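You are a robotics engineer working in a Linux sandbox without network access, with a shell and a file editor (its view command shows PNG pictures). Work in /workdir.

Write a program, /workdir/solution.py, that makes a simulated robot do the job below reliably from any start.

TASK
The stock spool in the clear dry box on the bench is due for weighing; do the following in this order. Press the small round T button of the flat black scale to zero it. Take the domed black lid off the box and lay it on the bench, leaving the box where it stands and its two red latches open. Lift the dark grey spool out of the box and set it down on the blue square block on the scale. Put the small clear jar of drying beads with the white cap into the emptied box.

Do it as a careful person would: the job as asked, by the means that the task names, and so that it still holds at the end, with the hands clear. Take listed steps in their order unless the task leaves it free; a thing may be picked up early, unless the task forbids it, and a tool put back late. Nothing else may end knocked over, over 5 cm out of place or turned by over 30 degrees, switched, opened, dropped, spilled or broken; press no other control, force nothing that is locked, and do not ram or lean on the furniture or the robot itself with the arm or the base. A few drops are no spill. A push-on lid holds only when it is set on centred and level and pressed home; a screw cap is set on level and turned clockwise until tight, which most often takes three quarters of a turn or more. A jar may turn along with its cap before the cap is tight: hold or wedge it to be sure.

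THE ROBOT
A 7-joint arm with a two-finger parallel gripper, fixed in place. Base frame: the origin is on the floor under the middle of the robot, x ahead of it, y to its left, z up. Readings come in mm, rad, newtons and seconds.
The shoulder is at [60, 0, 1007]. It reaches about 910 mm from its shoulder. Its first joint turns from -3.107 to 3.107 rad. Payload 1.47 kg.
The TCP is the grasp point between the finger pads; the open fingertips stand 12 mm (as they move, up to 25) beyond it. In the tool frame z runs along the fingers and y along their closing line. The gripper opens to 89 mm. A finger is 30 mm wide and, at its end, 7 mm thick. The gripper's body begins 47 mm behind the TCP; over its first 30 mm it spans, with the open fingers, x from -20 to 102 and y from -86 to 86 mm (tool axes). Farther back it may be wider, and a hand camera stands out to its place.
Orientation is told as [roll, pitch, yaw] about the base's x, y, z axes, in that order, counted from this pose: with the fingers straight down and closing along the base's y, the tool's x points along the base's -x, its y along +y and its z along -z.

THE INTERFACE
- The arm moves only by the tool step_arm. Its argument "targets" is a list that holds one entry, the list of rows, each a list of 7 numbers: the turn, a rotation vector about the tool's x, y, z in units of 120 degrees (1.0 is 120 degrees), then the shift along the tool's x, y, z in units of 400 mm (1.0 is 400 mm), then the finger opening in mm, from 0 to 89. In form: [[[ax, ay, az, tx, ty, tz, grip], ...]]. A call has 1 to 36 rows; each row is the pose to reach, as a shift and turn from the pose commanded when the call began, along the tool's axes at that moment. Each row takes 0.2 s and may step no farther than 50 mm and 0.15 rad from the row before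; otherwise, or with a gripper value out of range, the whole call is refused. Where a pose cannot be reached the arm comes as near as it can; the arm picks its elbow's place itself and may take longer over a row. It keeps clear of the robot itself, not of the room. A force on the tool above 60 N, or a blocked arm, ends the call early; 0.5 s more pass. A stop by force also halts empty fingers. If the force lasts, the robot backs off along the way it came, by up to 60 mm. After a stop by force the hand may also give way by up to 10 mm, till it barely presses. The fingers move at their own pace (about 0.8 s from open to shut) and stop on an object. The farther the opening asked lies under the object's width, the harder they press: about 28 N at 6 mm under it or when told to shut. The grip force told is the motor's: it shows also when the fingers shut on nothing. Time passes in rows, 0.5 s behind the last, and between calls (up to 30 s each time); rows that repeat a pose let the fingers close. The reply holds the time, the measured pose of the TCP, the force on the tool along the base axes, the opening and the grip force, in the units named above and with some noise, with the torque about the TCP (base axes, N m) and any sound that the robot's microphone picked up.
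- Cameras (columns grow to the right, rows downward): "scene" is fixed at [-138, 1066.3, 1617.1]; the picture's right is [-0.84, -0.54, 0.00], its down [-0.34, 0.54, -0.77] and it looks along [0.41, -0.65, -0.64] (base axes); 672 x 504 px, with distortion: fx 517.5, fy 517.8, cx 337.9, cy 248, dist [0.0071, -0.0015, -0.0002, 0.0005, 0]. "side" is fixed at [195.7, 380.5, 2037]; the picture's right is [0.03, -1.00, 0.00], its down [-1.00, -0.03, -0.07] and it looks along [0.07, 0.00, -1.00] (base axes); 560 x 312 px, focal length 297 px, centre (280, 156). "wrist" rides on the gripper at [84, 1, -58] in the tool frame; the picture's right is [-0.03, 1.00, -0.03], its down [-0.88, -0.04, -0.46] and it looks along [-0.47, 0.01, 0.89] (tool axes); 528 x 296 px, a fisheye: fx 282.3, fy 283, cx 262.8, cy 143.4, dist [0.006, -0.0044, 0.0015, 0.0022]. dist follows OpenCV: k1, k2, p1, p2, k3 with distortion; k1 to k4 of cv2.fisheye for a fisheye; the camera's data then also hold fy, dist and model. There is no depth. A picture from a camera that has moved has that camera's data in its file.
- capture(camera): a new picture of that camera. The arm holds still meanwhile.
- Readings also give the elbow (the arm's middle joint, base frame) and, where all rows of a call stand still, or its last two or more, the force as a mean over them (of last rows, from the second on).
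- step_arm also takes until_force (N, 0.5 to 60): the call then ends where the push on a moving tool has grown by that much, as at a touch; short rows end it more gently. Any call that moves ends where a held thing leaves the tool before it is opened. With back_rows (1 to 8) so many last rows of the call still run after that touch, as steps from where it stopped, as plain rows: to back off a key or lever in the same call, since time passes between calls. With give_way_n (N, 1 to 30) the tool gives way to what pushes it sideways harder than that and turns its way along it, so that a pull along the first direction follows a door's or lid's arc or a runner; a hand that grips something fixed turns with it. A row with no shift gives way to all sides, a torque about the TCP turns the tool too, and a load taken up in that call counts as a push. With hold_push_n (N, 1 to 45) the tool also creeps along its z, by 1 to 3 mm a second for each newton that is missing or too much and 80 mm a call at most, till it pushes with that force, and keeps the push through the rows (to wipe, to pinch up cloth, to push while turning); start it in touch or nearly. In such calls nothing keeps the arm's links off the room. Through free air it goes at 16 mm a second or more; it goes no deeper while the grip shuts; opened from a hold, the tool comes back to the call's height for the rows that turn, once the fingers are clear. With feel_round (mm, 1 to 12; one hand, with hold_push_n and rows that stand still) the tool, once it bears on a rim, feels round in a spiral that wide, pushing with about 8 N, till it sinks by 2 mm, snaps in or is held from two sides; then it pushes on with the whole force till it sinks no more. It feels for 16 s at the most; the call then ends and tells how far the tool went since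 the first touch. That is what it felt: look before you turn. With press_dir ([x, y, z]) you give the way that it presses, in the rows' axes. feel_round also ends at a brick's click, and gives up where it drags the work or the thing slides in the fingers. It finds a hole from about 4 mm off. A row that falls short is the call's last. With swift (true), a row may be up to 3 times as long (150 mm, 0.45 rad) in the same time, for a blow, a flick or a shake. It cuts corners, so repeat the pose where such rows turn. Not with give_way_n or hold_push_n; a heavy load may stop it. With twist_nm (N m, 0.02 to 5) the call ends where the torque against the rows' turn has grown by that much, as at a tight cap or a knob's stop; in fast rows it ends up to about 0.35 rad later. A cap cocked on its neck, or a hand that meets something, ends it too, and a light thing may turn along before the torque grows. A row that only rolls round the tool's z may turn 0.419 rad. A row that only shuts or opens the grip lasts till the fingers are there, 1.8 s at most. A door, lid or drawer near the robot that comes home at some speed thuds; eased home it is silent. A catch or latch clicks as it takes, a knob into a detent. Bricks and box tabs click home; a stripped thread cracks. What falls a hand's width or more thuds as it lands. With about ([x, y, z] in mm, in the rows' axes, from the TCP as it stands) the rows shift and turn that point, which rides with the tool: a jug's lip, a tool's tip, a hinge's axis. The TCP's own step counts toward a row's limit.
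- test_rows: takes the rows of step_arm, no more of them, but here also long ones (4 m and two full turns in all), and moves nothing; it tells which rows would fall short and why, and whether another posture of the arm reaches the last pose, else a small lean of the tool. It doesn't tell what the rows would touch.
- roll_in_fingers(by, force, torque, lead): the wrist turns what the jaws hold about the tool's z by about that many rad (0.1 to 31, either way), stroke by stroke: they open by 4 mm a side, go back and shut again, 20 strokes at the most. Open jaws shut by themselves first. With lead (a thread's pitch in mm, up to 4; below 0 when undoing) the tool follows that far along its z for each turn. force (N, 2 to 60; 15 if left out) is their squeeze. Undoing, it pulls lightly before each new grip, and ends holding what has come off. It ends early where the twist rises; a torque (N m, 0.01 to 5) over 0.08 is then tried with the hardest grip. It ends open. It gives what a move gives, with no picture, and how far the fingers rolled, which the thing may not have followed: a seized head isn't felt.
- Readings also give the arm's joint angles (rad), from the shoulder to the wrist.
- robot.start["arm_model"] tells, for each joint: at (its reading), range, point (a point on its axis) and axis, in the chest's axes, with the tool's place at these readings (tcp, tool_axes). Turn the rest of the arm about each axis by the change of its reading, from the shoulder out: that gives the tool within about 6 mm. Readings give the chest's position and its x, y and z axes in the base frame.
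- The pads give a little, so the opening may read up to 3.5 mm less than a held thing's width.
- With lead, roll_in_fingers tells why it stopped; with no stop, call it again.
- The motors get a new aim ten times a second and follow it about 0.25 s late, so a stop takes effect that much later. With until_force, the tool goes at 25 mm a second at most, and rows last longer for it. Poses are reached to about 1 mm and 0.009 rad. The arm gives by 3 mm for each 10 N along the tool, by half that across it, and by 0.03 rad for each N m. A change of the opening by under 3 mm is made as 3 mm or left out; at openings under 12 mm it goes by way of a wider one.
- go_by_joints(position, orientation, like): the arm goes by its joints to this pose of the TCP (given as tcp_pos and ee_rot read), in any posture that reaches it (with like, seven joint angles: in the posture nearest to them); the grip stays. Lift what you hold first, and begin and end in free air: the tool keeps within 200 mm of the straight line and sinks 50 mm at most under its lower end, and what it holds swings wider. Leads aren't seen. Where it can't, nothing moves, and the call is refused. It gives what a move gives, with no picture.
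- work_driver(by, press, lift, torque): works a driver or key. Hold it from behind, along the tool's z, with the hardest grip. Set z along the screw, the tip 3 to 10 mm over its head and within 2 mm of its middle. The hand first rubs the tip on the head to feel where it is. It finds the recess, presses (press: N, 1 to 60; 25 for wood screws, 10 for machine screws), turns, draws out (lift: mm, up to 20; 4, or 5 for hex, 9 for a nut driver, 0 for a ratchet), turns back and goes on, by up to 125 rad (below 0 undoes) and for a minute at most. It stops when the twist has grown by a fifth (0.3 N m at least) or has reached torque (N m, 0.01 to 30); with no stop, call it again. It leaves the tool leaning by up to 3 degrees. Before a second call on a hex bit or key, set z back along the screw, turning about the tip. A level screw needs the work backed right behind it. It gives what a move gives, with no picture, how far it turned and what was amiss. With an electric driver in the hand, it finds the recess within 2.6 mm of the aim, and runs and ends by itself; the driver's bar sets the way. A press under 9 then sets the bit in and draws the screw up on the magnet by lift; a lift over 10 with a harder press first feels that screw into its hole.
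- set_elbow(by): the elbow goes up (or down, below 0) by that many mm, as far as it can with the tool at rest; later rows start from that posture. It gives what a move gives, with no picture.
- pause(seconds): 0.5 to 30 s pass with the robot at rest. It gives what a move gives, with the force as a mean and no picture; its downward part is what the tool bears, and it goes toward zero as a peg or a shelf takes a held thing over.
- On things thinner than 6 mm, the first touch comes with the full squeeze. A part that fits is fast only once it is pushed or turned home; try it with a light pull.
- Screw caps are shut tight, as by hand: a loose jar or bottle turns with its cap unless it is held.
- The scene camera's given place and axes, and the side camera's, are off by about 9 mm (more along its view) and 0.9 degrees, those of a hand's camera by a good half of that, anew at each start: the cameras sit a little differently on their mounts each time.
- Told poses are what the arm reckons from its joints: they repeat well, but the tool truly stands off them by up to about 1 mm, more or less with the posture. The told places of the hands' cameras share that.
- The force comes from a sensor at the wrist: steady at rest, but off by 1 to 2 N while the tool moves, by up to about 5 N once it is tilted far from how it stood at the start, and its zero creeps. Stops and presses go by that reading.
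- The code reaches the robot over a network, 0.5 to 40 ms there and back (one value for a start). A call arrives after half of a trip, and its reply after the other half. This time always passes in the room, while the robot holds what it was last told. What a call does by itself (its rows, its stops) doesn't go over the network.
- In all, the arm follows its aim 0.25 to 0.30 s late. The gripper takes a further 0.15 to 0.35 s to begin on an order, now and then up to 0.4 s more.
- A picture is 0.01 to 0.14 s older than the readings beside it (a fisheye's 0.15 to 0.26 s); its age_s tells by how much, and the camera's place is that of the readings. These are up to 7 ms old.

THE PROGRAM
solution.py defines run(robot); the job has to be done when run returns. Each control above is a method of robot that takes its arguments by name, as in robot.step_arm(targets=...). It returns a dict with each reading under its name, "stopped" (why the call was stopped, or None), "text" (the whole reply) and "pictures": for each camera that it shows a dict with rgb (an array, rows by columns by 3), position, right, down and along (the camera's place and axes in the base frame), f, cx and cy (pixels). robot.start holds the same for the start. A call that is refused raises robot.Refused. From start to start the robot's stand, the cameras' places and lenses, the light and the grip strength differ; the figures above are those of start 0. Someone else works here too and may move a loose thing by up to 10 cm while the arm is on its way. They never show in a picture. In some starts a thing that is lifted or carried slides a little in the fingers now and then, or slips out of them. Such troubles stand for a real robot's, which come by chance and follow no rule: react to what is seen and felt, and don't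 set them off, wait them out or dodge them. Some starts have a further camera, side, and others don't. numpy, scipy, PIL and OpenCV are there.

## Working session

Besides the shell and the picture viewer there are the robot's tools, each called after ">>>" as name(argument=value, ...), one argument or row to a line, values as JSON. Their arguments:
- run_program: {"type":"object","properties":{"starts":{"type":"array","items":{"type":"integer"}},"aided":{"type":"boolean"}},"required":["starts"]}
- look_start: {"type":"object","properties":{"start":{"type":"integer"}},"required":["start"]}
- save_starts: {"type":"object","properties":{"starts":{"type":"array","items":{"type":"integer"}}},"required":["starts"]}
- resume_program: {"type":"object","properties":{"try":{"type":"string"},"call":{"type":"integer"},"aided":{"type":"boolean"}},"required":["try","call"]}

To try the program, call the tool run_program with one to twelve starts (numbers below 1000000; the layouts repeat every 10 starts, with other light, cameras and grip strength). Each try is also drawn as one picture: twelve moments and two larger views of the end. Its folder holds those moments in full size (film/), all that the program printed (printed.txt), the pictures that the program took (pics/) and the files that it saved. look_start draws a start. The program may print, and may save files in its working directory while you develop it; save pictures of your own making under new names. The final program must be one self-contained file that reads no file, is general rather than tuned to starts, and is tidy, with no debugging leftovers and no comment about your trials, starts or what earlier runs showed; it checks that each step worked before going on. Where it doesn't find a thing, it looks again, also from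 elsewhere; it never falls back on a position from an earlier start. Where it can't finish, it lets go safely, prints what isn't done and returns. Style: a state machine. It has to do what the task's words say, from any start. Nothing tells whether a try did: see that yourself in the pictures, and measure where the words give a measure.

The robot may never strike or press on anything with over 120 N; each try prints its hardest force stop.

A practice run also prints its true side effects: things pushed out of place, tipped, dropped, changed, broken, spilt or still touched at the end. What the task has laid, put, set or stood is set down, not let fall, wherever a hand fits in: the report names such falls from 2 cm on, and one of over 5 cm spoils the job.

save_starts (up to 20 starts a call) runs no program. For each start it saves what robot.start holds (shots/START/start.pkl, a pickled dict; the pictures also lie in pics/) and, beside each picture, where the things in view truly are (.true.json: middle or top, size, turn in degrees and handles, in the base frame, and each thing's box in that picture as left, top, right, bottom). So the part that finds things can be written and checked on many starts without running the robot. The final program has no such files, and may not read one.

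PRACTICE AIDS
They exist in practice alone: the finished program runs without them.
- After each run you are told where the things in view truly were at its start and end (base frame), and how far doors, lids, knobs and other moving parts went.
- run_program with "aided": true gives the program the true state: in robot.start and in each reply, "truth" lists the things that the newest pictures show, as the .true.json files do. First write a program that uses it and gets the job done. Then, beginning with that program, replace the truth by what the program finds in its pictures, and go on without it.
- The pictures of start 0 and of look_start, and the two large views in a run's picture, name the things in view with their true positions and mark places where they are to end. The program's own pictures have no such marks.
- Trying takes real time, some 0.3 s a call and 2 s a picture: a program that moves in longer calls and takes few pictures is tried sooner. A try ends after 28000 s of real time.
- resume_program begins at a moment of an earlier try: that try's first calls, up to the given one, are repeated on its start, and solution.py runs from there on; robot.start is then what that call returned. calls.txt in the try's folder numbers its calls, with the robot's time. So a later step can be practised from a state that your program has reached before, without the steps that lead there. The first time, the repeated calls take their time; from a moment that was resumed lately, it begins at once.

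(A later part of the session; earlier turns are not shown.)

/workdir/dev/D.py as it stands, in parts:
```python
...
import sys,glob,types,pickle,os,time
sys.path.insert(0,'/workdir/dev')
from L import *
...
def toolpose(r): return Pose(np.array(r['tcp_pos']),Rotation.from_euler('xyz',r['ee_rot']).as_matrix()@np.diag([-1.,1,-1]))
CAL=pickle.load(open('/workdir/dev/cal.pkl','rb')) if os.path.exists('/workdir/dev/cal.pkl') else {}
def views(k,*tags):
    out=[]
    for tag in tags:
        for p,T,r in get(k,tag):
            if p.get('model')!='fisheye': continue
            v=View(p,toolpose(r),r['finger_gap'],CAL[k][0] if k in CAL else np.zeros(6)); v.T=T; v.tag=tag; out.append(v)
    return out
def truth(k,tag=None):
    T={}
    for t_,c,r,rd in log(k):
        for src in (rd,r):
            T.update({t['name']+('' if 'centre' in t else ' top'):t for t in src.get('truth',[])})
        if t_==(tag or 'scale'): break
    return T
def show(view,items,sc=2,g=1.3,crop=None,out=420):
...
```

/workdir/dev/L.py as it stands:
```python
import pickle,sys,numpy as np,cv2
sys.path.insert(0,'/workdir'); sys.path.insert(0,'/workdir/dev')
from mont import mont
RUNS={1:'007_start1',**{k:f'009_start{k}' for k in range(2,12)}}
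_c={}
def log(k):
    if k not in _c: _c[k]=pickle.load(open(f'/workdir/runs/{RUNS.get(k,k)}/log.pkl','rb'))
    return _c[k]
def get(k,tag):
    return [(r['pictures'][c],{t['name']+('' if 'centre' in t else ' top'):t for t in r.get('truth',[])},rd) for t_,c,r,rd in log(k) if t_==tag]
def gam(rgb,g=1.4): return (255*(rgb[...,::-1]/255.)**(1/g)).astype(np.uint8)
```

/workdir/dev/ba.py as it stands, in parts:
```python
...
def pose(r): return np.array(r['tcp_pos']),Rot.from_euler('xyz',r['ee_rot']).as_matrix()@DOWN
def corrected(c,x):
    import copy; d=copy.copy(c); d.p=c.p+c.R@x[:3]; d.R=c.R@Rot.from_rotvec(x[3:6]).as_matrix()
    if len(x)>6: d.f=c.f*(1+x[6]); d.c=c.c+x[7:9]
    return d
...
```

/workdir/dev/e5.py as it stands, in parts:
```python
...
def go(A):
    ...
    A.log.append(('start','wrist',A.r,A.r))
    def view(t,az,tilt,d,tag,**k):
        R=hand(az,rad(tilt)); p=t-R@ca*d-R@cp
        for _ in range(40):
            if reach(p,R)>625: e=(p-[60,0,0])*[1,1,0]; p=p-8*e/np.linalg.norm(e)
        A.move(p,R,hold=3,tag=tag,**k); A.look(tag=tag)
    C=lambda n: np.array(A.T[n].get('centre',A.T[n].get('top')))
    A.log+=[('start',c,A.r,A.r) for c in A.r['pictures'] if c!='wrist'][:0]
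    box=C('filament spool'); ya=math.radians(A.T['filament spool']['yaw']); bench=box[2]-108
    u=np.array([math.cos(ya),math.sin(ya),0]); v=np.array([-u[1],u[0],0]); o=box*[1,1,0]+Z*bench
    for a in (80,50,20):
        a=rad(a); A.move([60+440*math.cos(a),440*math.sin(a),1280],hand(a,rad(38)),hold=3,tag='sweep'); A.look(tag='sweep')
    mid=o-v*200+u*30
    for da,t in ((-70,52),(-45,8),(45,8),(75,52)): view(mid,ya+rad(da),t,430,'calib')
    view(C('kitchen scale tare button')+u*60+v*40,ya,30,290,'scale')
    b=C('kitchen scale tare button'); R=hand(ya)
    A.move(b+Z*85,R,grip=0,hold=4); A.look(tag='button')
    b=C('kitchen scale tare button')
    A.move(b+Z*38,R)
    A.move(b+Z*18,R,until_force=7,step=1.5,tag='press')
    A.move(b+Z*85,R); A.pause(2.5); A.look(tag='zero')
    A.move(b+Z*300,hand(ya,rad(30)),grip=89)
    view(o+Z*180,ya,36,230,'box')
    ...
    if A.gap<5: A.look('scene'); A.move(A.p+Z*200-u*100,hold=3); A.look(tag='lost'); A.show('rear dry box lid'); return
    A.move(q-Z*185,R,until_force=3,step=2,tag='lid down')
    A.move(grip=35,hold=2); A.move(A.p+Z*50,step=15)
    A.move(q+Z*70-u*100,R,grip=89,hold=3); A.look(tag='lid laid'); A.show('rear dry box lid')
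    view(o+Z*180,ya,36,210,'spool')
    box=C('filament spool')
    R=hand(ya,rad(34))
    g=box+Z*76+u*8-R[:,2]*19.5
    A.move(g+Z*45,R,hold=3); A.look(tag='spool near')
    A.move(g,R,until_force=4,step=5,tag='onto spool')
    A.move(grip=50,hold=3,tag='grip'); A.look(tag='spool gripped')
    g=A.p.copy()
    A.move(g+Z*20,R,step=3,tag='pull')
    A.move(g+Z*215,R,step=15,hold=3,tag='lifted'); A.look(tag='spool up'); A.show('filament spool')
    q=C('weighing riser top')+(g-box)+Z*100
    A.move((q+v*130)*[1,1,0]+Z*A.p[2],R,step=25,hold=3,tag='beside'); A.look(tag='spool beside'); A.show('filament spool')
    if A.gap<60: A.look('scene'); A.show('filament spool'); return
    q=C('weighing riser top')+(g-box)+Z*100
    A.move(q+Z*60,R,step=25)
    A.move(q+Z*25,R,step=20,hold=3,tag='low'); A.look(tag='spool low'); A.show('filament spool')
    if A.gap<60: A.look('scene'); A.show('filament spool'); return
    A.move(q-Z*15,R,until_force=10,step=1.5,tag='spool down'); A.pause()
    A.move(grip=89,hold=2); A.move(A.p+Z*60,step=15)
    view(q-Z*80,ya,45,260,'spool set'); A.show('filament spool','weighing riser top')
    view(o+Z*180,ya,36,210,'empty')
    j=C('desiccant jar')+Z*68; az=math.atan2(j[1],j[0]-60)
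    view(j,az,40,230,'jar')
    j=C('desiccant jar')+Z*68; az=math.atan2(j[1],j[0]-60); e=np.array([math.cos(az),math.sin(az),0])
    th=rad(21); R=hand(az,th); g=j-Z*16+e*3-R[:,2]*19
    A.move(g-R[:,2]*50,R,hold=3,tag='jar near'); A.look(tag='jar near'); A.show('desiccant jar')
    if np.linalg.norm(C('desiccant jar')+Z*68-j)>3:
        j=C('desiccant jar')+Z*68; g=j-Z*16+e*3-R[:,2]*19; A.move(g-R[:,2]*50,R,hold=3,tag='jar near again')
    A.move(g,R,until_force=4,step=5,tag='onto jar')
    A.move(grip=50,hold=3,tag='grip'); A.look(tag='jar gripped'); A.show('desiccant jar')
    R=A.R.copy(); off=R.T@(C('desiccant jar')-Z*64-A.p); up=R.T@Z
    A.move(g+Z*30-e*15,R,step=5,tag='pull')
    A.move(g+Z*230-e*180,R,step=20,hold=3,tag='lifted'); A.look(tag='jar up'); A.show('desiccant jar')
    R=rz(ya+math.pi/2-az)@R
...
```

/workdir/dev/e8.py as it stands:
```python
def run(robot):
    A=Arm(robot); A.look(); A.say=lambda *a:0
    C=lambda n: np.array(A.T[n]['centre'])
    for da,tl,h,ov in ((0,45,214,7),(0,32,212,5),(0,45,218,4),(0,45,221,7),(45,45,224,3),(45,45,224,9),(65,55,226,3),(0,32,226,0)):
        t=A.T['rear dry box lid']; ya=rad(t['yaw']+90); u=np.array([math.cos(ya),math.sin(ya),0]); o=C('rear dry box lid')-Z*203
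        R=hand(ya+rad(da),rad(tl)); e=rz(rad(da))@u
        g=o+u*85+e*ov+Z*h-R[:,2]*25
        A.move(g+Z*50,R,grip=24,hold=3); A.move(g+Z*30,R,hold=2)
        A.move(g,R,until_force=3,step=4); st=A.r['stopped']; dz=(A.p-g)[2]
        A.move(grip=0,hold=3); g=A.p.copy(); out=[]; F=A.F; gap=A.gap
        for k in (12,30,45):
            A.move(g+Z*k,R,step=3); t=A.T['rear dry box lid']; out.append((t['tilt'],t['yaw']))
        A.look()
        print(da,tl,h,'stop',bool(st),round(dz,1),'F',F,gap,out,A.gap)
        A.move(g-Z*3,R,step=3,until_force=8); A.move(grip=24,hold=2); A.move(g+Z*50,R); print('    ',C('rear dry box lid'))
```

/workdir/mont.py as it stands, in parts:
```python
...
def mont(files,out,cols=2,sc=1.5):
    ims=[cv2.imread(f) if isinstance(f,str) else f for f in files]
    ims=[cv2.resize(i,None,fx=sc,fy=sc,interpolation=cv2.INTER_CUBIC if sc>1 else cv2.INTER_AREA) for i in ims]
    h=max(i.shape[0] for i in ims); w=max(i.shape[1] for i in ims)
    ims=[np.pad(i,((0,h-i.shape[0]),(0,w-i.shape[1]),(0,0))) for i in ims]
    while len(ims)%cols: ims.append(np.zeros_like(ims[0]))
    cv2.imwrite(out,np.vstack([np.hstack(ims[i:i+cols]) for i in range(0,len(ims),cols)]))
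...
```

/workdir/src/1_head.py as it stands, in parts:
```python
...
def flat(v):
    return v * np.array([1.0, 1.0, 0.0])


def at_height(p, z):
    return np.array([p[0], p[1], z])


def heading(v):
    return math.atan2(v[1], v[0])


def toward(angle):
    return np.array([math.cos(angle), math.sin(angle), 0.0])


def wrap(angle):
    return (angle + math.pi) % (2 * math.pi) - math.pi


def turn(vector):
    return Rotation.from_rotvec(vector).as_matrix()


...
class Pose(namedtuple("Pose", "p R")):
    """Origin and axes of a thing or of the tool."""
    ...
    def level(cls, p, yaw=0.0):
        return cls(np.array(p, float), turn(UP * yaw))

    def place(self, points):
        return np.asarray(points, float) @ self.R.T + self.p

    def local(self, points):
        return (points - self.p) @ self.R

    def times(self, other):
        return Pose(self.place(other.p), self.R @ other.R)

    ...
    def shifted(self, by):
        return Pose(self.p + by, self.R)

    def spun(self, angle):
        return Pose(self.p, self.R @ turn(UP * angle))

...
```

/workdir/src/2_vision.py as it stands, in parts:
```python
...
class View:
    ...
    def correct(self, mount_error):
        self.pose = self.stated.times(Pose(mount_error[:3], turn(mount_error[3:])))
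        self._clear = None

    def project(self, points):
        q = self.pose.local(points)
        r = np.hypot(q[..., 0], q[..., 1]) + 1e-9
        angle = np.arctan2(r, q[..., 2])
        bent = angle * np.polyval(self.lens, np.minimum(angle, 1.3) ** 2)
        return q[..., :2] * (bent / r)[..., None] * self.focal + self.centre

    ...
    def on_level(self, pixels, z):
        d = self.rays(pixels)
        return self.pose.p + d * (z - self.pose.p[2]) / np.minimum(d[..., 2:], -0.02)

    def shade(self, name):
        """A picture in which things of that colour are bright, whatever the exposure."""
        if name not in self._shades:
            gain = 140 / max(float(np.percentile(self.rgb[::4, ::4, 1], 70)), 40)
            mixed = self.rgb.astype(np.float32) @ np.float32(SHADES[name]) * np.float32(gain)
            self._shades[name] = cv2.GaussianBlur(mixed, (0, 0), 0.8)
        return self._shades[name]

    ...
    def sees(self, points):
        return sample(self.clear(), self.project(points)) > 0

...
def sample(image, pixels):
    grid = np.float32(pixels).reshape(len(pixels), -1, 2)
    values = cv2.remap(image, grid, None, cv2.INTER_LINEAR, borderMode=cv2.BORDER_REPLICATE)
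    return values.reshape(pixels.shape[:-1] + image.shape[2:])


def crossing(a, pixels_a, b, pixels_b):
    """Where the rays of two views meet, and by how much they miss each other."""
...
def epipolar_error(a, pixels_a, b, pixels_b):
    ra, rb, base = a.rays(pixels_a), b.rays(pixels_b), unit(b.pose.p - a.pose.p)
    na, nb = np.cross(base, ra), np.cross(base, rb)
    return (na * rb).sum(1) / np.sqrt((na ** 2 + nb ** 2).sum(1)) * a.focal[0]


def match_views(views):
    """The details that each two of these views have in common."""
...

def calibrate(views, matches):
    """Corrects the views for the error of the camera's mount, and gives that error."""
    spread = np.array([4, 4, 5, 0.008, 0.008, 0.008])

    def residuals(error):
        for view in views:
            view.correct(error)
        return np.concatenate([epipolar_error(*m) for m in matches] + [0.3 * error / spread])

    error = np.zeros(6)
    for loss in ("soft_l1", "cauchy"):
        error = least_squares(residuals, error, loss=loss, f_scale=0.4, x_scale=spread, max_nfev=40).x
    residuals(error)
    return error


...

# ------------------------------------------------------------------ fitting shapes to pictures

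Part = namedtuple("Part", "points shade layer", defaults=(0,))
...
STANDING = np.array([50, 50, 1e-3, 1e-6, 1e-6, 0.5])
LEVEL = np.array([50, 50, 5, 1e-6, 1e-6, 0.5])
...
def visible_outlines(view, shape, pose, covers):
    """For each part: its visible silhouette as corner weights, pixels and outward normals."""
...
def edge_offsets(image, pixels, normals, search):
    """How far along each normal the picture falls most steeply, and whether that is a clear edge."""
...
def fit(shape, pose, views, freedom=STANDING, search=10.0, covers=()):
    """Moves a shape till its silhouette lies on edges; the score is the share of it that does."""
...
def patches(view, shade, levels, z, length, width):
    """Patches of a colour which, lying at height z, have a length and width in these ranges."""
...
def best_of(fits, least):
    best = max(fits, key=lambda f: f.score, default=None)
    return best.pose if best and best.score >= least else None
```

```bash
cd /workdir; sed -i 's/spread = np.array(\[4, 4, 5,/spread = np.array([4, 4, 8,/' src/2_vision.py
cat > dev/dims.py <<'E'
import sys; sys.path.insert(0,'/workdir/dev')
from D import *
def slab(hx,hy,r,z0,z1,x=0,y=0):
    a=np.linspace(0,math.pi/2,9)
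    q=np.c_[hx-r+r*np.cos(a),hy-r+r*np.sin(a)]
    return np.array([(x+sx*px,y+sy*py,z) for z in (z0,z1) for sx in(-1,1) for sy in(-1,1) for px,py in q])
def disc(r,z0,z1,x=0,y=0): return slab(r,r,r,z0,z1,x,y)
def latchblock(side,us,ss,ns):
    return np.array([(u,side*(57+s*.866+n*.5),168+s*.5-n*.866) for u in us for s in ss for n in ns])
def m_box(q):
    a0,a1,s0,n0,n1,b,b0,b1,m0,m1=q
    return [Part(latchblock(sd,*blk),'red') for sd in(-1,1) for blk in (((a0,a1),(s0,b0+1),(n0,n1)),((-a0,-a1),(s0,b0+1),(n0,n1)),((-b,b),(b0,b1),(m0,m1)))]
def m_lid(q):
    hx,hy,r,z1,dl,dw,top=q
    h=top-z1; R=(dl*dl+h*h)/(2*h); a=np.linspace(-1,1,25)*math.asin(dl/R)
    return [Part(slab(hx,hy,r,0,z1),'dark'),Part(np.array([(R*math.sin(t),y,top-R+R*math.cos(t)) for t in a for y in(-dw,dw)]),'dark')]
def m_riser(q): return [Part(slab(q[0],q[0],q[1],18,q[2]),'blue')]
def m_scale(q): return [Part(slab(q[0],q[1],q[2],q[3],18),'dark'),Part(slab(q[4],q[5],.1,q[8]-.1,q[8],q[6],q[7]),'display',1)]
def m_jar(q): return [Part(np.r_[disc(q[0],q[1],q[2]-2),disc(q[3],q[2]-1,q[2])],'white')]
def m_spool(q): return [Part(disc(r,a,b)[:,[0,2,1]],'dark') for r,a,b in((q[0],-q[1],-q[2]),(q[0],q[2],q[1]),(q[3],-q[2],q[2]))]
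def P(k,name,z,dyaw=90,tag=None):
    t=truth(k,tag)[name]; return Pose.level(at_height(t['centre'],CAL[k][1][0,2]+z),(t['yaw']+dyaw)*DEG)
def learn(model,q0,cases,freedom=STANDING,rounds=5):
    q=np.array(q0,float); poses=[c[1] for c in cases]
    for it in range(rounds):
        H=np.eye(len(q))*0.5; g=(np.array(q0)-q)*0.5; sc=[]
        sh=model(q); dsh=[model(q+0.1*e) for e in np.eye(len(q))]
        for ci,(V,p0,cov) in enumerate(cases):
            f=fit(sh,poses[ci],V,freedom,5,cov); poses[ci]=pose=f.pose; sc.append(f.score); J=[];K=[];r=[]
            for v in V:
                for part,w,px,n in visible_outlines(v,sh,pose,cov):
                    i=[j for j,s in enumerate(sh) if s is part][0]
                    off,ok=edge_offsets(v.shade(part.shade),px,n,5 if it<2 else 3)
                    J.append(np.stack([((v.project(pose.place(w@d[i].points))-px)*n).sum(1)/.1 for d in dsh],1)[ok]); r.append(off[ok])
                    K.append(np.stack([((v.project(pp.place(w@part.points))-px)*n).sum(1)/.1 for pp in (pose.shifted([.1,0,0]),pose.shifted([0,.1,0]),pose.spun(.001))],1)[ok])
            J,K,r=map(np.concatenate,(J,K,r)); w=np.sqrt(1/(1+(r/(2 if it<2 else .7))**2))[:,None]; J,K,r=J*w,K*w,r*w[:,0]
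            J=J-K@np.linalg.lstsq(K,J,rcond=None)[0]; H+=J.T@J; g+=J.T@r
        q+=np.linalg.solve(H,g)
    print(model.__name__,np.round(q,1),'score',np.round(sc,2))
    print('   err',[tuple(float(x) for x in np.round([*c[1].local(p.p)[:2],wrap(p.yaw-c[1].yaw)/DEG],1)) for c,p in zip(cases,poses)])
    return model(q),poses
K=range(2,12); ims=[]
def do(model,q,cases,half,zc,pick=((0,0),(4,-1))):
    cases=[c for c in cases if c[0]]
    sh,ps=learn(model,q,cases)
    for a,b in pick: ims.append(show(cases[a][0][b],[(sh,ps[a])],crop=(ps[a].p+UP*zc,half),out=390,g=1.6))
do(m_box,[18,26,-4,-2,2,28,33,44,-6,3],[(views(k,'empty','spool','end'),P(k,'rear dry box',0),()) for k in (2,3,5,6,8,10,11)],110,180,((0,0),(1,-1)))
do(m_lid,[120,56,18,8,108,45,56],[(views(k,'box','calib','sweep','port'),P(k,'rear dry box lid',175),()) for k in K],130,20,((0,0),(5,2)))
do(m_riser,[55,14,48],[(views(k,'scale','button','calib','sweep'),P(k,'weighing riser',0),()) for k in K],90,40)
do(m_scale,[109,84,20,2,12,30,-86,0,18],[(views(k,'scale','calib','sweep','button'),P(k,'kitchen scale',0),[P(k,'weighing riser',0).place(slab(57,57,14,18,48))]) for k in K],130,18)
do(m_jar,[34,117,132,33],[(views(k,'jar','sweep','jar near'),P(k,'desiccant jar',0),()) for k in K],60,120,((0,0),(4,-1)))
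do(m_spool,[100,33,30,92],[(views(k,'spool','spool near'),P(k,'filament spool',108,0,'spool'),()) for k in K],130,0)
mont(ims,'/workdir/v/m.png',4,1.0)
E
python3 dev/dims.py
```

```text
m_box [13.2 23.9 -2.1  0.6  6.4 23.9 28.1 41.  -9.3  0.7] score [0.75 0.72 0.68 0.54 0.87 0.75 0.7 ]
   err [(0.1, 0.7, -0.3), (-0.4, 3.0, -0.6), (-0.5, 0.8, -0.3), (0.6, 0.5, 0.7), (0.8, -0.8, -0.6), (-0.9, 1.2, -0.2), (-0.3, 0.9, 0.5)]
m_lid [120.8  57.1  22.8   3.8 107.4  45.8  52.1] score [0.78 0.75 0.78 0.79 0.8  0.77 0.77 0.8  0.8  0.8 ]
   err [(0.1, -0.2, -0.3), (0.9, 2.1, -0.1), (-0.0, -0.3, -0.3), (-0.4, 0.6, -0.1), (0.2, -0.3, 0.4), (-0.1, -0.4, 0.4), (0.6, -0.7, -0.6), (0.6, 0.1, -0.4), (-0.7, 0.4, 0.1), (-0.6, -0.3, 0.2)]
m_riser [55.  13.  46.9] score [1.   0.98 1.   0.98 0.99 0.99 0.96 1.   1.   0.98]
   err [(-0.7, -0.2, -0.5), (-1.8, -2.3, 0.4), (-0.2, 0.9, -0.4), (0.3, -0.0, 0.6), (-1.0, 0.7, 0.3), (0.3, 0.1, 0.3), (0.6, -0.6, 0.3), (0.7, 0.2, 0.4), (-0.1, 0.7, 0.3), (-1.2, 0.2, 0.0)]
m_scale [108.9  84.4  20.3  11.9  12.3  30.2 -86.   -0.3  18.5] score [1.   0.96 0.94 0.99 1.   1.   0.99 0.95 0.98 0.98]
   err [(-0.4, -0.2, -0.3), (2.5, 2.3, 0.0), (-0.6, 0.1, -0.5), (0.3, 0.1, -0.1), (0.6, -0.5, 0.3), (0.5, 0.3, 0.4), (-0.6, -0.8, -0.7), (0.4, 0.6, -0.4), (0.3, 0.6, -0.1), (-0.5, 0.7, 0.2)]
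m_jar [ 34.1 112.8 132.   33.1] score [0.99 0.99 0.98 0.99 0.99 0.96 0.97 0.99 1.   1.  ]
   err [(0.1, -0.7, 0.2), (0.1, 2.4, 0.1), (0.1, 0.5, -4.9), (-0.2, -0.1, 2.7), (0.1, -0.7, 5.1), (-0.9, -0.2, 4.3), (0.5, -1.1, -4.3), (0.5, 0.6, 1.0), (-0.9, 0.6, -0.9), (-0.5, -0.4, 3.2)]
m_spool [99.7 32.9 29.9 87.1] score [0.97 0.98 0.99 0.22 0.18 0.96 0.97 0.2 ]
   err [(-0.3, -0.2, -0.2), (-0.2, -2.3, 0.5), (-0.7, 0.2, -0.2), (-3.1, -3.4, 7.3), (-2.3, -2.1, -0.4), (-0.3, -0.3, 0.6), (0.3, -0.6, -0.1), (-3.0, 2.7, -2.3)]
```

View /workdir/v/m.png

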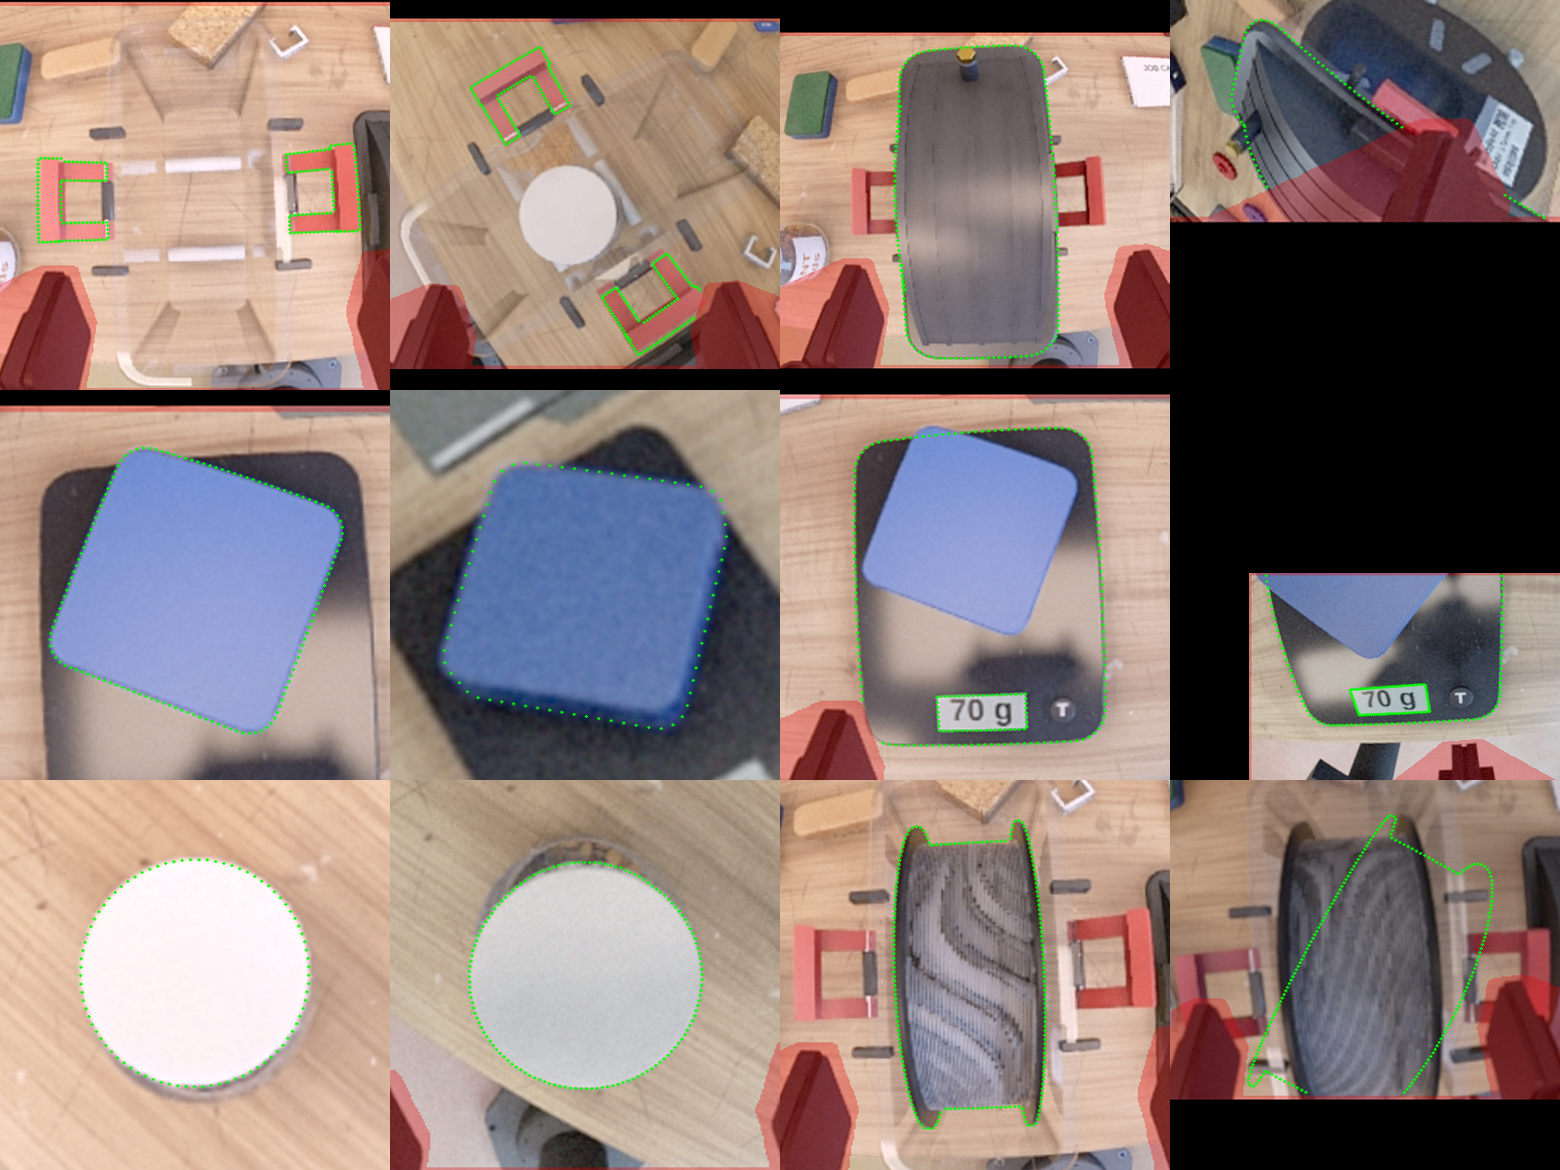

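```bash
cd /workdir; python3 - <<'E'
import re
s=open('src/2_vision.py').read()
a=s.index('def calibrate('); b=s.index('# ------------------------------------------------------------------ fitting')
s=s[:a]+'''def main_level(heights):
    """The height round which most of these heights gather."""
    level = heights[np.argmax([np.sum(abs(heights - h) < 4) for h in heights])]
    for _ in range(20):
        level = np.average(heights, weights=np.exp(-0.5 * ((heights - level) / 1.5) ** 2))
    return level


def calibrate(views, matches):
    """The error of the camera's mount, and points on the bench; the views are corrected."""
    spread = np.array([4, 4, 8, 0.008, 0.008, 0.008])

    def residuals(x, on_bench):
        for view in views:
            view.correct(x[:6])
        level = [(b.project(a.on_level(pa, x[6])) - pb).ravel() / 1.5 for a, pa, b, pb in on_bench]
        return np.concatenate([epipolar_error(*m) for m in matches] + level + [0.3 * x[:6] / spread])

    def solve(x, loss, on_bench=()):
        x = least_squares(residuals, x, loss=loss, f_scale=0.4, max_nfev=40, args=(on_bench,),
                          x_scale=np.r_[spread, 5][:len(x)]).x
        residuals(x, ())
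        return x

    x = solve(solve(np.zeros(6), "soft_l1"), "cauchy")
    heights = [np.where(abs(epipolar_error(*m)) < 0.8, crossing(*m)[0][:, 2], np.inf) for m in matches]
    level = main_level(np.concatenate([h[np.isfinite(h)] for h in heights]))
    near = [abs(h - level) < 4 for h in heights]
    on_bench = [(a, pa[n], b, pb[n]) for (a, pa, b, pb), n in zip(matches, near)]
    x = solve(np.r_[x, level], "cauchy", on_bench)
    return x[:6], np.concatenate([a.on_level(pa, x[6]) for a, pa, _, _ in on_bench])


'''+s[b:]
open('src/2_vision.py','w').write(s)
E
cat > dev/cal.py <<'E'
import sys; sys.path.insert(0,'dev')
from D import *
exec(open('dev/dims.py').read().split('K=range')[0].split('from D import *')[1])
C={}
for k in range(1,12):
    t1=time.time(); CAL.pop(k,0)
    V=views(k,'sweep','calib'); M=match_views(V); e,b=calibrate(V,M); T=truth(k); CAL[k]=C[k]=(e,b)
    out=[]
    for sh,nm,tag in ((m_jar([34,116,132,33]),'desiccant jar','jar'),(m_riser([55,13,48]),'weighing riser','scale')):
        W=views(k,tag)
        if W: p=P(k,nm,0); f=fit(sh,p,W,LEVEL); out.append(np.round(W[0].pose.R.T@(f.pose.p-p.p),1))
    print(k,np.round(e[:3],1),np.round(e[3:]/DEG,2),len(b),'bench',(b[0,2]-T['filament spool']['centre'][2]+108).round(1),round(time.time()-t1,1),'res',np.median(abs(np.concatenate([epipolar_error(*m) for m in M]))).round(2),*out)
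    if k==3: print([(V.index(a),V.index(b),len(pa),float(np.median(epipolar_error(a,pa,b,pb)).round(2))) for a,pa,b,pb in M])
pickle.dump(C,open('dev/cal.pkl','wb'))
E
python3 dev/cal.py
```

```text
1 [-0.2 -3.9 -7. ] [-0.23 -0.04 -0.05] 764 bench -0.2 1.3 res 0.29 [ 1.  -1.3 -3.3] [ 1.2 -0.5 -0.3]
2 [-1.6  0.9 -3.9] [ 0.11 -0.45 -0.08] 1317 bench 0.3 1.4 res 0.26 [ 0.6 -0.  -1.2] [ 0.6 -0.1  0.8]
3 [2.3 0.4 1.1] [-0.35  0.09  0.16] 1290 bench 0.5 1.4 res 0.21 [-1.9 -1.3 -0.1] [-1.1 -2.5  1.3]
[(0, 1, 67, 0.16), (0, 2, 47, -0.02), (0, 3, 85, 0.07), (0, 4, 19, -0.18), (0, 5, 36, -0.04), (0, 6, 42, -0.07), (1, 2, 193, -0.02), (1, 3, 107, 0.12), (1, 4, 118, -0.31), (1, 5, 112, -0.01), (1, 6, 115, -0.11), (2, 3, 75, 0.05), (2, 4, 86, -0.07), (2, 5, 64, 0.01), (2, 6, 154, -0.07), (3, 4, 90, -0.1), (3, 5, 152, -0.09), (3, 6, 97, 0.09), (4, 5, 100, -0.01), (4, 6, 233, 0.1), (5, 6, 134, 0.1)]
4 [ 2.7 -0.8 -9.8] [-0.16  0.23  0.53] 379 bench -0.3 1.4 res 0.29 [ 0.9 -0.1 -0.2]
5 [-4.7  5.1  1.9] [ 0.07  0.31 -0.29] 1342 bench 0.5 1.3 res 0.23 [-0.3  0.  -2. ] [ 0.  -0.5  0.2]
6 [-5.3 -4.3  2.3] [-0.21 -0.11  0.5 ] 363 bench -0.0 1.3 res 0.29 [ 0.7  0.4 -1.5] [ 1.2 -0.1  0.6]
7 [-2.2  1.4  4.4] [-0.79 -0.51 -0.16] 674 bench 0.8 1.5 res 0.25 [ 0.1 -0.2  1. ]
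8 [ 0.6 -4.2 -6.1] [-0.61  0.05 -0.05] 1639 bench 0.0 1.3 res 0.21 [ 0.5  0.2 -3.8] [ 1.  -0.1 -0.5]
9 [-2.2 -3.6 -1.1] [-0.05  0.45  0.17] 1399 bench -0.3 1.4 res 0.22 [ 0.2 -1.  -0.6] [ 0.  -0.7  2.4]
10 [ -0.2   0.4 -16.6] [-0.09  0.54  0.12] 1875 bench 0.3 1.4 res 0.17 [-1.   0.1 -0.9] [-0.9 -0.4  2.3]
11 [-5.6  1.9 -6.2] [-0.1   0.44 -0.49] 2273 bench 0.3 1.5 res 0.18 [ 0.4  0.6 -0.9] [-0.2  0.9  0.1]
```

```bash
cd /workdir; cat > dev/d2.py <<'E'
import sys; sys.path.insert(0,'dev')
from D import *
exec(open('dev/dims.py').read().split('K=range')[0].split('from D import *')[1])
def m_box(q):
    a0,a1,s0,n0,n1,b0,b1,b,c0,c1,m0,m1=q
    return [Part(latchblock(sd,*blk),'red') for sd in(-1,1) for blk in (((a0,a1),(s0,b1),(n0,n1)),((-a0,-a1),(s0,b1),(n0,n1)),((-a0,a0),(b0,b1),(n0,n1)),((-b,b),(c0,c1),(m0,m1)))]
lid=lambda k:[P(k,'rear dry box lid',175).place(p.points) for p in m_lid([122,59,22,8,108,47,56])]
cases=[(views(k,t),P(k,'rear dry box',0),()) for k in (2,3,5,6,8,10,11) for t in ('empty','end')]+[(views(k,'calib','box','sweep'),P(k,'rear dry box',0),lid(k)) for k in range(2,12)]
sh,ps=learn(m_box,[13,24,-2,-2,3,28,40,25,38,43,-8,2],cases,rounds=8)
ims=[show(cases[a][0][b],[(sh,ps[a])],crop=(ps[a].place([0,sd*78,180]),42),out=390,g=1.3) for a,b,sd in ((0,0,1),(10,0,-1),(11,0,1),(11,0,-1),(22,4,-1),(22,3,-1),(22,6,-1),(22,5,1))]
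mont(ims,'/workdir/v/m.png',4,1.0)
E
python3 dev/d2.py
```

```text
m_box [13.1 24.   0.3  1.8  5.1 25.2 38.2 23.9 30.6 40.2 -9.5  1.5] score [1.   0.99 1.   1.   1.   1.   1.   1.   0.98 1.   1.   0.99 1.   1.
 0.98 0.93 0.97 0.97 0.96 0.97 0.96 0.96 0.98 0.93]
   err [(0.1, -0.2, -0.2), (0.5, 0.2, -0.2), (-0.2, 1.0, -0.5), (-1.0, 4.8, -1.0), (-0.6, 0.5, -0.2), (0.2, 2.3, -0.7), (0.4, -0.3, 0.7), (2.6, 1.9, 0.4), (0.8, -0.3, -0.5), (0.9, -0.3, -0.6), (-0.8, -0.1, -0.2), (-0.6, -0.1, -0.2), (-0.1, 0.6, 0.5), (-0.3, 0.2, 0.4), (-0.0, 0.1, -0.2), (0.6, 2.4, -0.2), (0.0, -0.5, -0.3), (-0.4, 0.6, 0.0), (0.1, -0.1, 0.4), (-0.1, 0.1, 0.4), (0.4, -0.4, -0.6), (0.4, 0.3, -0.4), (-0.8, 0.5, -0.0), (-0.4, -0.1, 0.3)]
```

View /workdir/v/m.png

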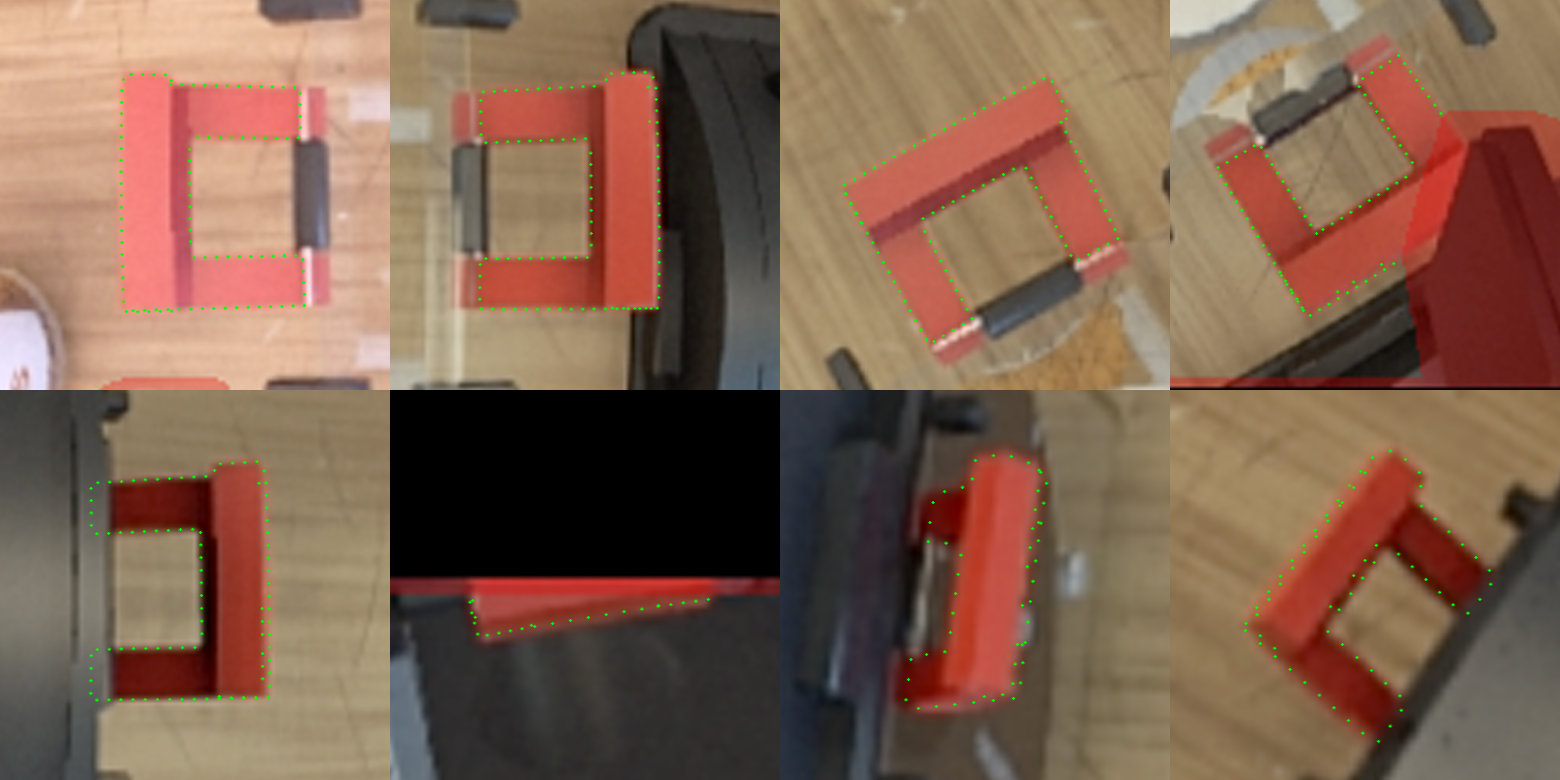

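```bash
cd /workdir; cat > src/3_things.py <<'E'

# ------------------------------------------------------------------ the things

def slab(half_x, half_y, corner, bottom, top):
    """The corners of an upright block with rounded edges."""
    a = np.linspace(0, math.pi / 2, 9)
    quarter = np.c_[half_x - corner * (1 - np.cos(a)), half_y - corner * (1 - np.sin(a))]
    return np.array([(sx * x, sy * y, z) for z in (bottom, top)
                     for sx in (-1, 1) for sy in (-1, 1) for x, y in quarter])


def drum(radius, bottom, top):
    return slab(radius, radius, radius, bottom, top)


def open_latch(side):
    """A latch: two arms, a bridge and a hook, folded out by 60 degrees."""
    hinge = Pose.level([0, 0, 0], side).times(Pose(np.array([0, 57, 168]), turn([-60 * DEG, 0, 0])))
    blocks = (((13, 24), (1.8, 5), (0, 38)), ((-24, -13), (1.8, 5), (0, 38)),
              ((-13, 13), (1.8, 5), (25, 38)), ((-24, 24), (-9.5, 1.5), (30.5, 40)))
    return [Part(hinge.place(list(itertools.product(*block))), "red") for block in blocks]


# Scale, block and box have their origins on the bench and x along their length.
SCALE_TOP, BLOCK_TOP, BOX_RIM, BOX_FLOOR = 18, 48, 174, 10
DISPLAY = np.array([-86.0, 0.0, SCALE_TOP])
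BUTTON = np.array([-86.0, -55.0, 21.0])
SCALE = [Part(slab(109, 84.4, 20, 12, SCALE_TOP), "dark"),
         Part(slab(12.3, 30.2, 0.1, 0, 0.5) + DISPLAY, "display", 1)]
BLOCK = [Part(slab(55, 55, 13, SCALE_TOP, BLOCK_TOP - 1), "blue")]
BOX = open_latch(0) + open_latch(math.pi)

# The lid's origin is under the middle of its rim; x points to the filament port on its dome.
PORT = np.array([85.0, 0.0, 57.0])
LID = [Part(slab(120.5, 56.5, 22, 0, 5), "dark"),
       Part(np.array([(135 * math.sin(a), y, 135 * math.cos(a) - 80)
                      for a in np.linspace(-0.92, 0.92, 25) for y in (-45.5, 45.5)]), "dark")]

# The spool's origin is its middle, and y its axle.
SPOOL_RADIUS, SPOOL_WIDTH = 100, 66
SPOOL = [Part(drum(*size)[:, [0, 2, 1]], "dark") for size in ((100, -33, -30), (100, 30, 33), (87, -30, 30))]

# The jar's origin is the middle of its cap's top.
JAR_HEIGHT, JAR_RADIUS, CAP_WIDTH = 132, 40, 68
CAP = [Part(np.r_[drum(34, -16, -2), drum(33, -1, 0)], "white")]


def bulk(shape, pose):
    return [pose.place(part.points * 1.03) for part in shape]


def facing_away(pose):
    """Of the two ways round that look alike, the one with x pointing away from the robot."""
    return pose if pose.R[:, 0] @ flat(pose.p) > 0 else pose.spun(math.pi)


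def find_block(view, bench, covers=()):
    blue = patches(view, "blue", (20, 45), bench + BLOCK_TOP - 6, (95, 175), (55, 150))
    return best_of((fit(BLOCK, Pose.level(at_height(patch.p, bench), patch.yaw + spin), [view], covers=covers)
                    for patch in blue for spin in (0, -0.5, 0.5)), 0.75)


def find_scale(view, bench):
    block = find_block(view, bench)
    if block is None:
        return None
    fits = []
    for patch in patches(view, "display", range(35, 130, 10), bench + SCALE_TOP, (52, 70), (18, 32)):
        if norm(flat(patch.p - block.p)) < 220:
            across = toward(patch.yaw + math.pi / 2)
            back = across * np.sign(across @ (block.p - patch.p))
            guess = Pose.level(patch.p, heading(back)).times(Pose.level(-DISPLAY))
            fits.append(fit(SCALE, guess, [view], covers=bulk(BLOCK, block)))
    return best_of(fits, 0.65)


def find_box(view, bench):
    """The clear box is told by its two latches; what its lid could hide of them is left out."""
    red = patches(view, "red", (15, 35, 55), bench + BOX_RIM + 10, (36, 75), (6, 65))
    fits = []
    for a, b in itertools.combinations(red, 2):
        if 135 < norm(a.p - b.p) < 195:
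            guess = Pose.level(at_height((a.p + b.p) / 2, bench), heading(a.p - b.p) + math.pi / 2)
            for _ in range(2):
                found = fit(BOX, facing_away(guess), [view], covers=bulk(LID, guess.shifted(UP * BOX_RIM)))
                guess = found.pose
            fits.append(found)
    return best_of(fits, 0.6)


def cap_guesses(view, z):
    white = patches(view, "white", range(70, 180, 12), z - 4, (58, 95), (55, 84))
    return [Pose.level(at_height(patch.p, z)) for patch in white]


def find_jar(view, bench):
    return best_of((fit(CAP, guess, [view], search=6) for guess in cap_guesses(view, bench + JAR_HEIGHT)), 0.75)


def find_port(view, near):
    """The pixel of the port's brass nut: a small bright patch with the black dome all round it."""
    shade, best, contrast = view.shade("brass"), None, 12
    for patch in patches(view, "brass", range(25, 170, 12), near[2], (7, 19), (6, 15)):
        if norm(patch.p - near) < 45:
            inner, outer = (sample(shade, view.project(patch.p + drum(r, 0, 0))) for r in (2, 13))
            if inner.mean() - 1.5 * np.percentile(outer, 85) > contrast:
                best, contrast = patch.p, inner.mean() - 1.5 * np.percentile(outer, 85)
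    if best is None:
        return None
    return view.project(fit([Part(drum(5, -3, 0), "brass")], Pose.level(best), [view], search=4).pose.p)


def reads_zero(view, scale):
    """Whether the number before the unit on the display is a single ring-shaped digit."""
    down, right = np.mgrid[-10.5:10.6:0.25, -28:28.1:0.25]
    grey = sample(view.shade("grey"), view.project(scale.place(DISPLAY - np.stack([down, right, 0 * down], -1))))
    ink = grey < np.mean(np.percentile(grey, (2, 70)))
    columns = np.flatnonzero(ink.sum(0) > 3)
    if len(columns) < 20:
        return False
    number = ink[:, columns[0]:columns[np.argmax(np.diff(columns))] + 1]
    number = number[number.any(1)]
    height, width = number.shape
    middle = number[height // 3:2 * height // 3 + 1]
    return bool(0.45 * height < width < height and not middle[:, width // 2].any()
                and middle[:, :width // 2].any(1).all() and middle[:, width // 2:].any(1).all())


def bare_bench(views, marks, grid):
    """Which cells of a grid on the bench show bare wood; marks are points known to be on it."""
    votes, seen = np.zeros(grid.shape[:2]), np.zeros(grid.shape[:2])
    for view in views:
        known = marks[view.sees(marks)]
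        if len(known) < 20:
            continue
        tone = np.log(cv2.GaussianBlur(view.rgb.astype(np.float32), (0, 0), 1.2) + 8)
        off = sample(tone, view.project(grid)) - np.median(sample(tone, view.project(known)), 0)
        light = off.mean(-1)
        edge = cv2.morphologyEx(light, cv2.MORPH_GRADIENT, np.ones((3, 3)))
        visible = view.sees(grid)
        seen += visible
        votes += visible & (np.ptp(off, axis=-1) < 0.25) & (abs(light) < 0.45) & (edge < 0.2)
    return votes >= np.maximum(1, 0.3 * seen)

E
cat > dev/t1.py <<'E'
import sys; sys.path.insert(0,'dev')
from D import *
def P(k,name,z,dyaw=90,tag=None):
    t=truth(k,tag)[name]; return Pose.level(at_height(t['centre'],CAL[k][1][0,2]+z),(t['yaw']+dyaw)*DEG)
ims=[]
for k in range(1,12):
    b=CAL[k][1][0,2]; s=f'{k:2d} '; t0=time.time()
    for f,nm,z,tags in ((find_block,'weighing riser',0,('scale','button')),(find_scale,'kitchen scale',0,('scale','button')),(find_box,'rear dry box',0,('box','spool','empty')),(find_jar,'desiccant jar',132,('box','jar','jar near'))):
        p=P(k,nm,z); s+=' | '
        for v in views(k,'sweep','calib',*tags):
            q=f(v,b)
            s+=('-' if v.sees(p.p[None]+UP*(180 if f is find_box else 0))[0] else '.') if q is None else 'X' if norm(q.p-p.p)>9 else str(round(norm(q.p-p.p)))
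    s+=' '+str([reads_zero(v,P(k,'kitchen scale',0) if k!=3 else find_scale(views(k,'scale')[0],b)) for v in views(k,'scale','button','zero')])
    port=P(k,'rear dry box lid',175).place(PORT)
    for v in views(k,'port'):
        px=find_port(v,port); s+=' '+str(None if px is None else np.round(v.on_level(px,port[2])-port,1))
    print(s,round(time.time()-t0,1))
    if k in(2,3,6,7,8,10):
        box=P(k,'rear dry box',0); x,y=np.mgrid[450:-451:-5,450:-651:-5]; grid=box.place(np.stack([x,y,0*x],-1)); V=views(k,'sweep','calib')
        free=bare_bench(V,CAL[k][1],grid); im=np.nanmedian([np.where(v.sees(grid)[...,None],sample(v.rgb,v.project(grid)),np.nan) for v in V],0)
        im=np.nan_to_num(im).astype(np.uint8)[...,::-1].copy(); im[~free]=im[~free]*0.6+np.array([90,0,0]); ims.append(im)
mont(ims,'v/m.png',3,2.2)
E
python3 -W ignore dev/t1.py
```

```text
 1  | .1231-.1. | .-111-.1- | 22-..2.110 | 22X....22- [False, False, True] [-0.7 -2.7  0. ] 1.4
 2  | X112.X.1. | .011.1.1. | 01-..-.000 | 23.....111 [False, False, False] [-0.9 -1.8  0. ] 1.1
 3  | 3344...3. | .43--..3- | 34-..-.221 | 32....X122 [False, False, True] [-2.4  1.   0. ] 1.3
 4  | 2211.1.1. | -231--.0- | 11-....1 | 21.....1 [False, False, False] [-0.9 -1.7  0. ] 1.1
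 5  | .111.X.1. | .110-..1. | 12-..-.111 | 11.....000 [False, False, False] [-2.1 -0.9  0. ] 1.3
 6  | 4112.2.1. | 2101.-.1- | 01..-..011 | 11.....111 [False, False, True] [-1.3 -1.2  0. ] 1.6
 7  | .112.1X0. | .111.1.1- | 01-....1 | 12-....2 [False, False, False] [-1.2 -1.4  0. ] 1.3
 8  | 3111.2.1. | 2231.-.1- | 0-.....111 | 24.....211 [False, False, True] [ 0.1 -1.5  0. ] 1.4
 9  | -011.-.1. | -112--.0- | 11-....1XX | 02....X111 [False, False, True] [-1.  -0.8  0. ] 1.2
10  | 1121.X.1. | -111-..1- | 11...-.111 | 14.....111 [False, False, False] [-2.2 -1.6  0. ] 1.1
11  | .1012..1. | .-111-.1. | 11...-.111 | 12.....011 [False, False, True] [-2.3 -1.7  0. ] 1.5
```

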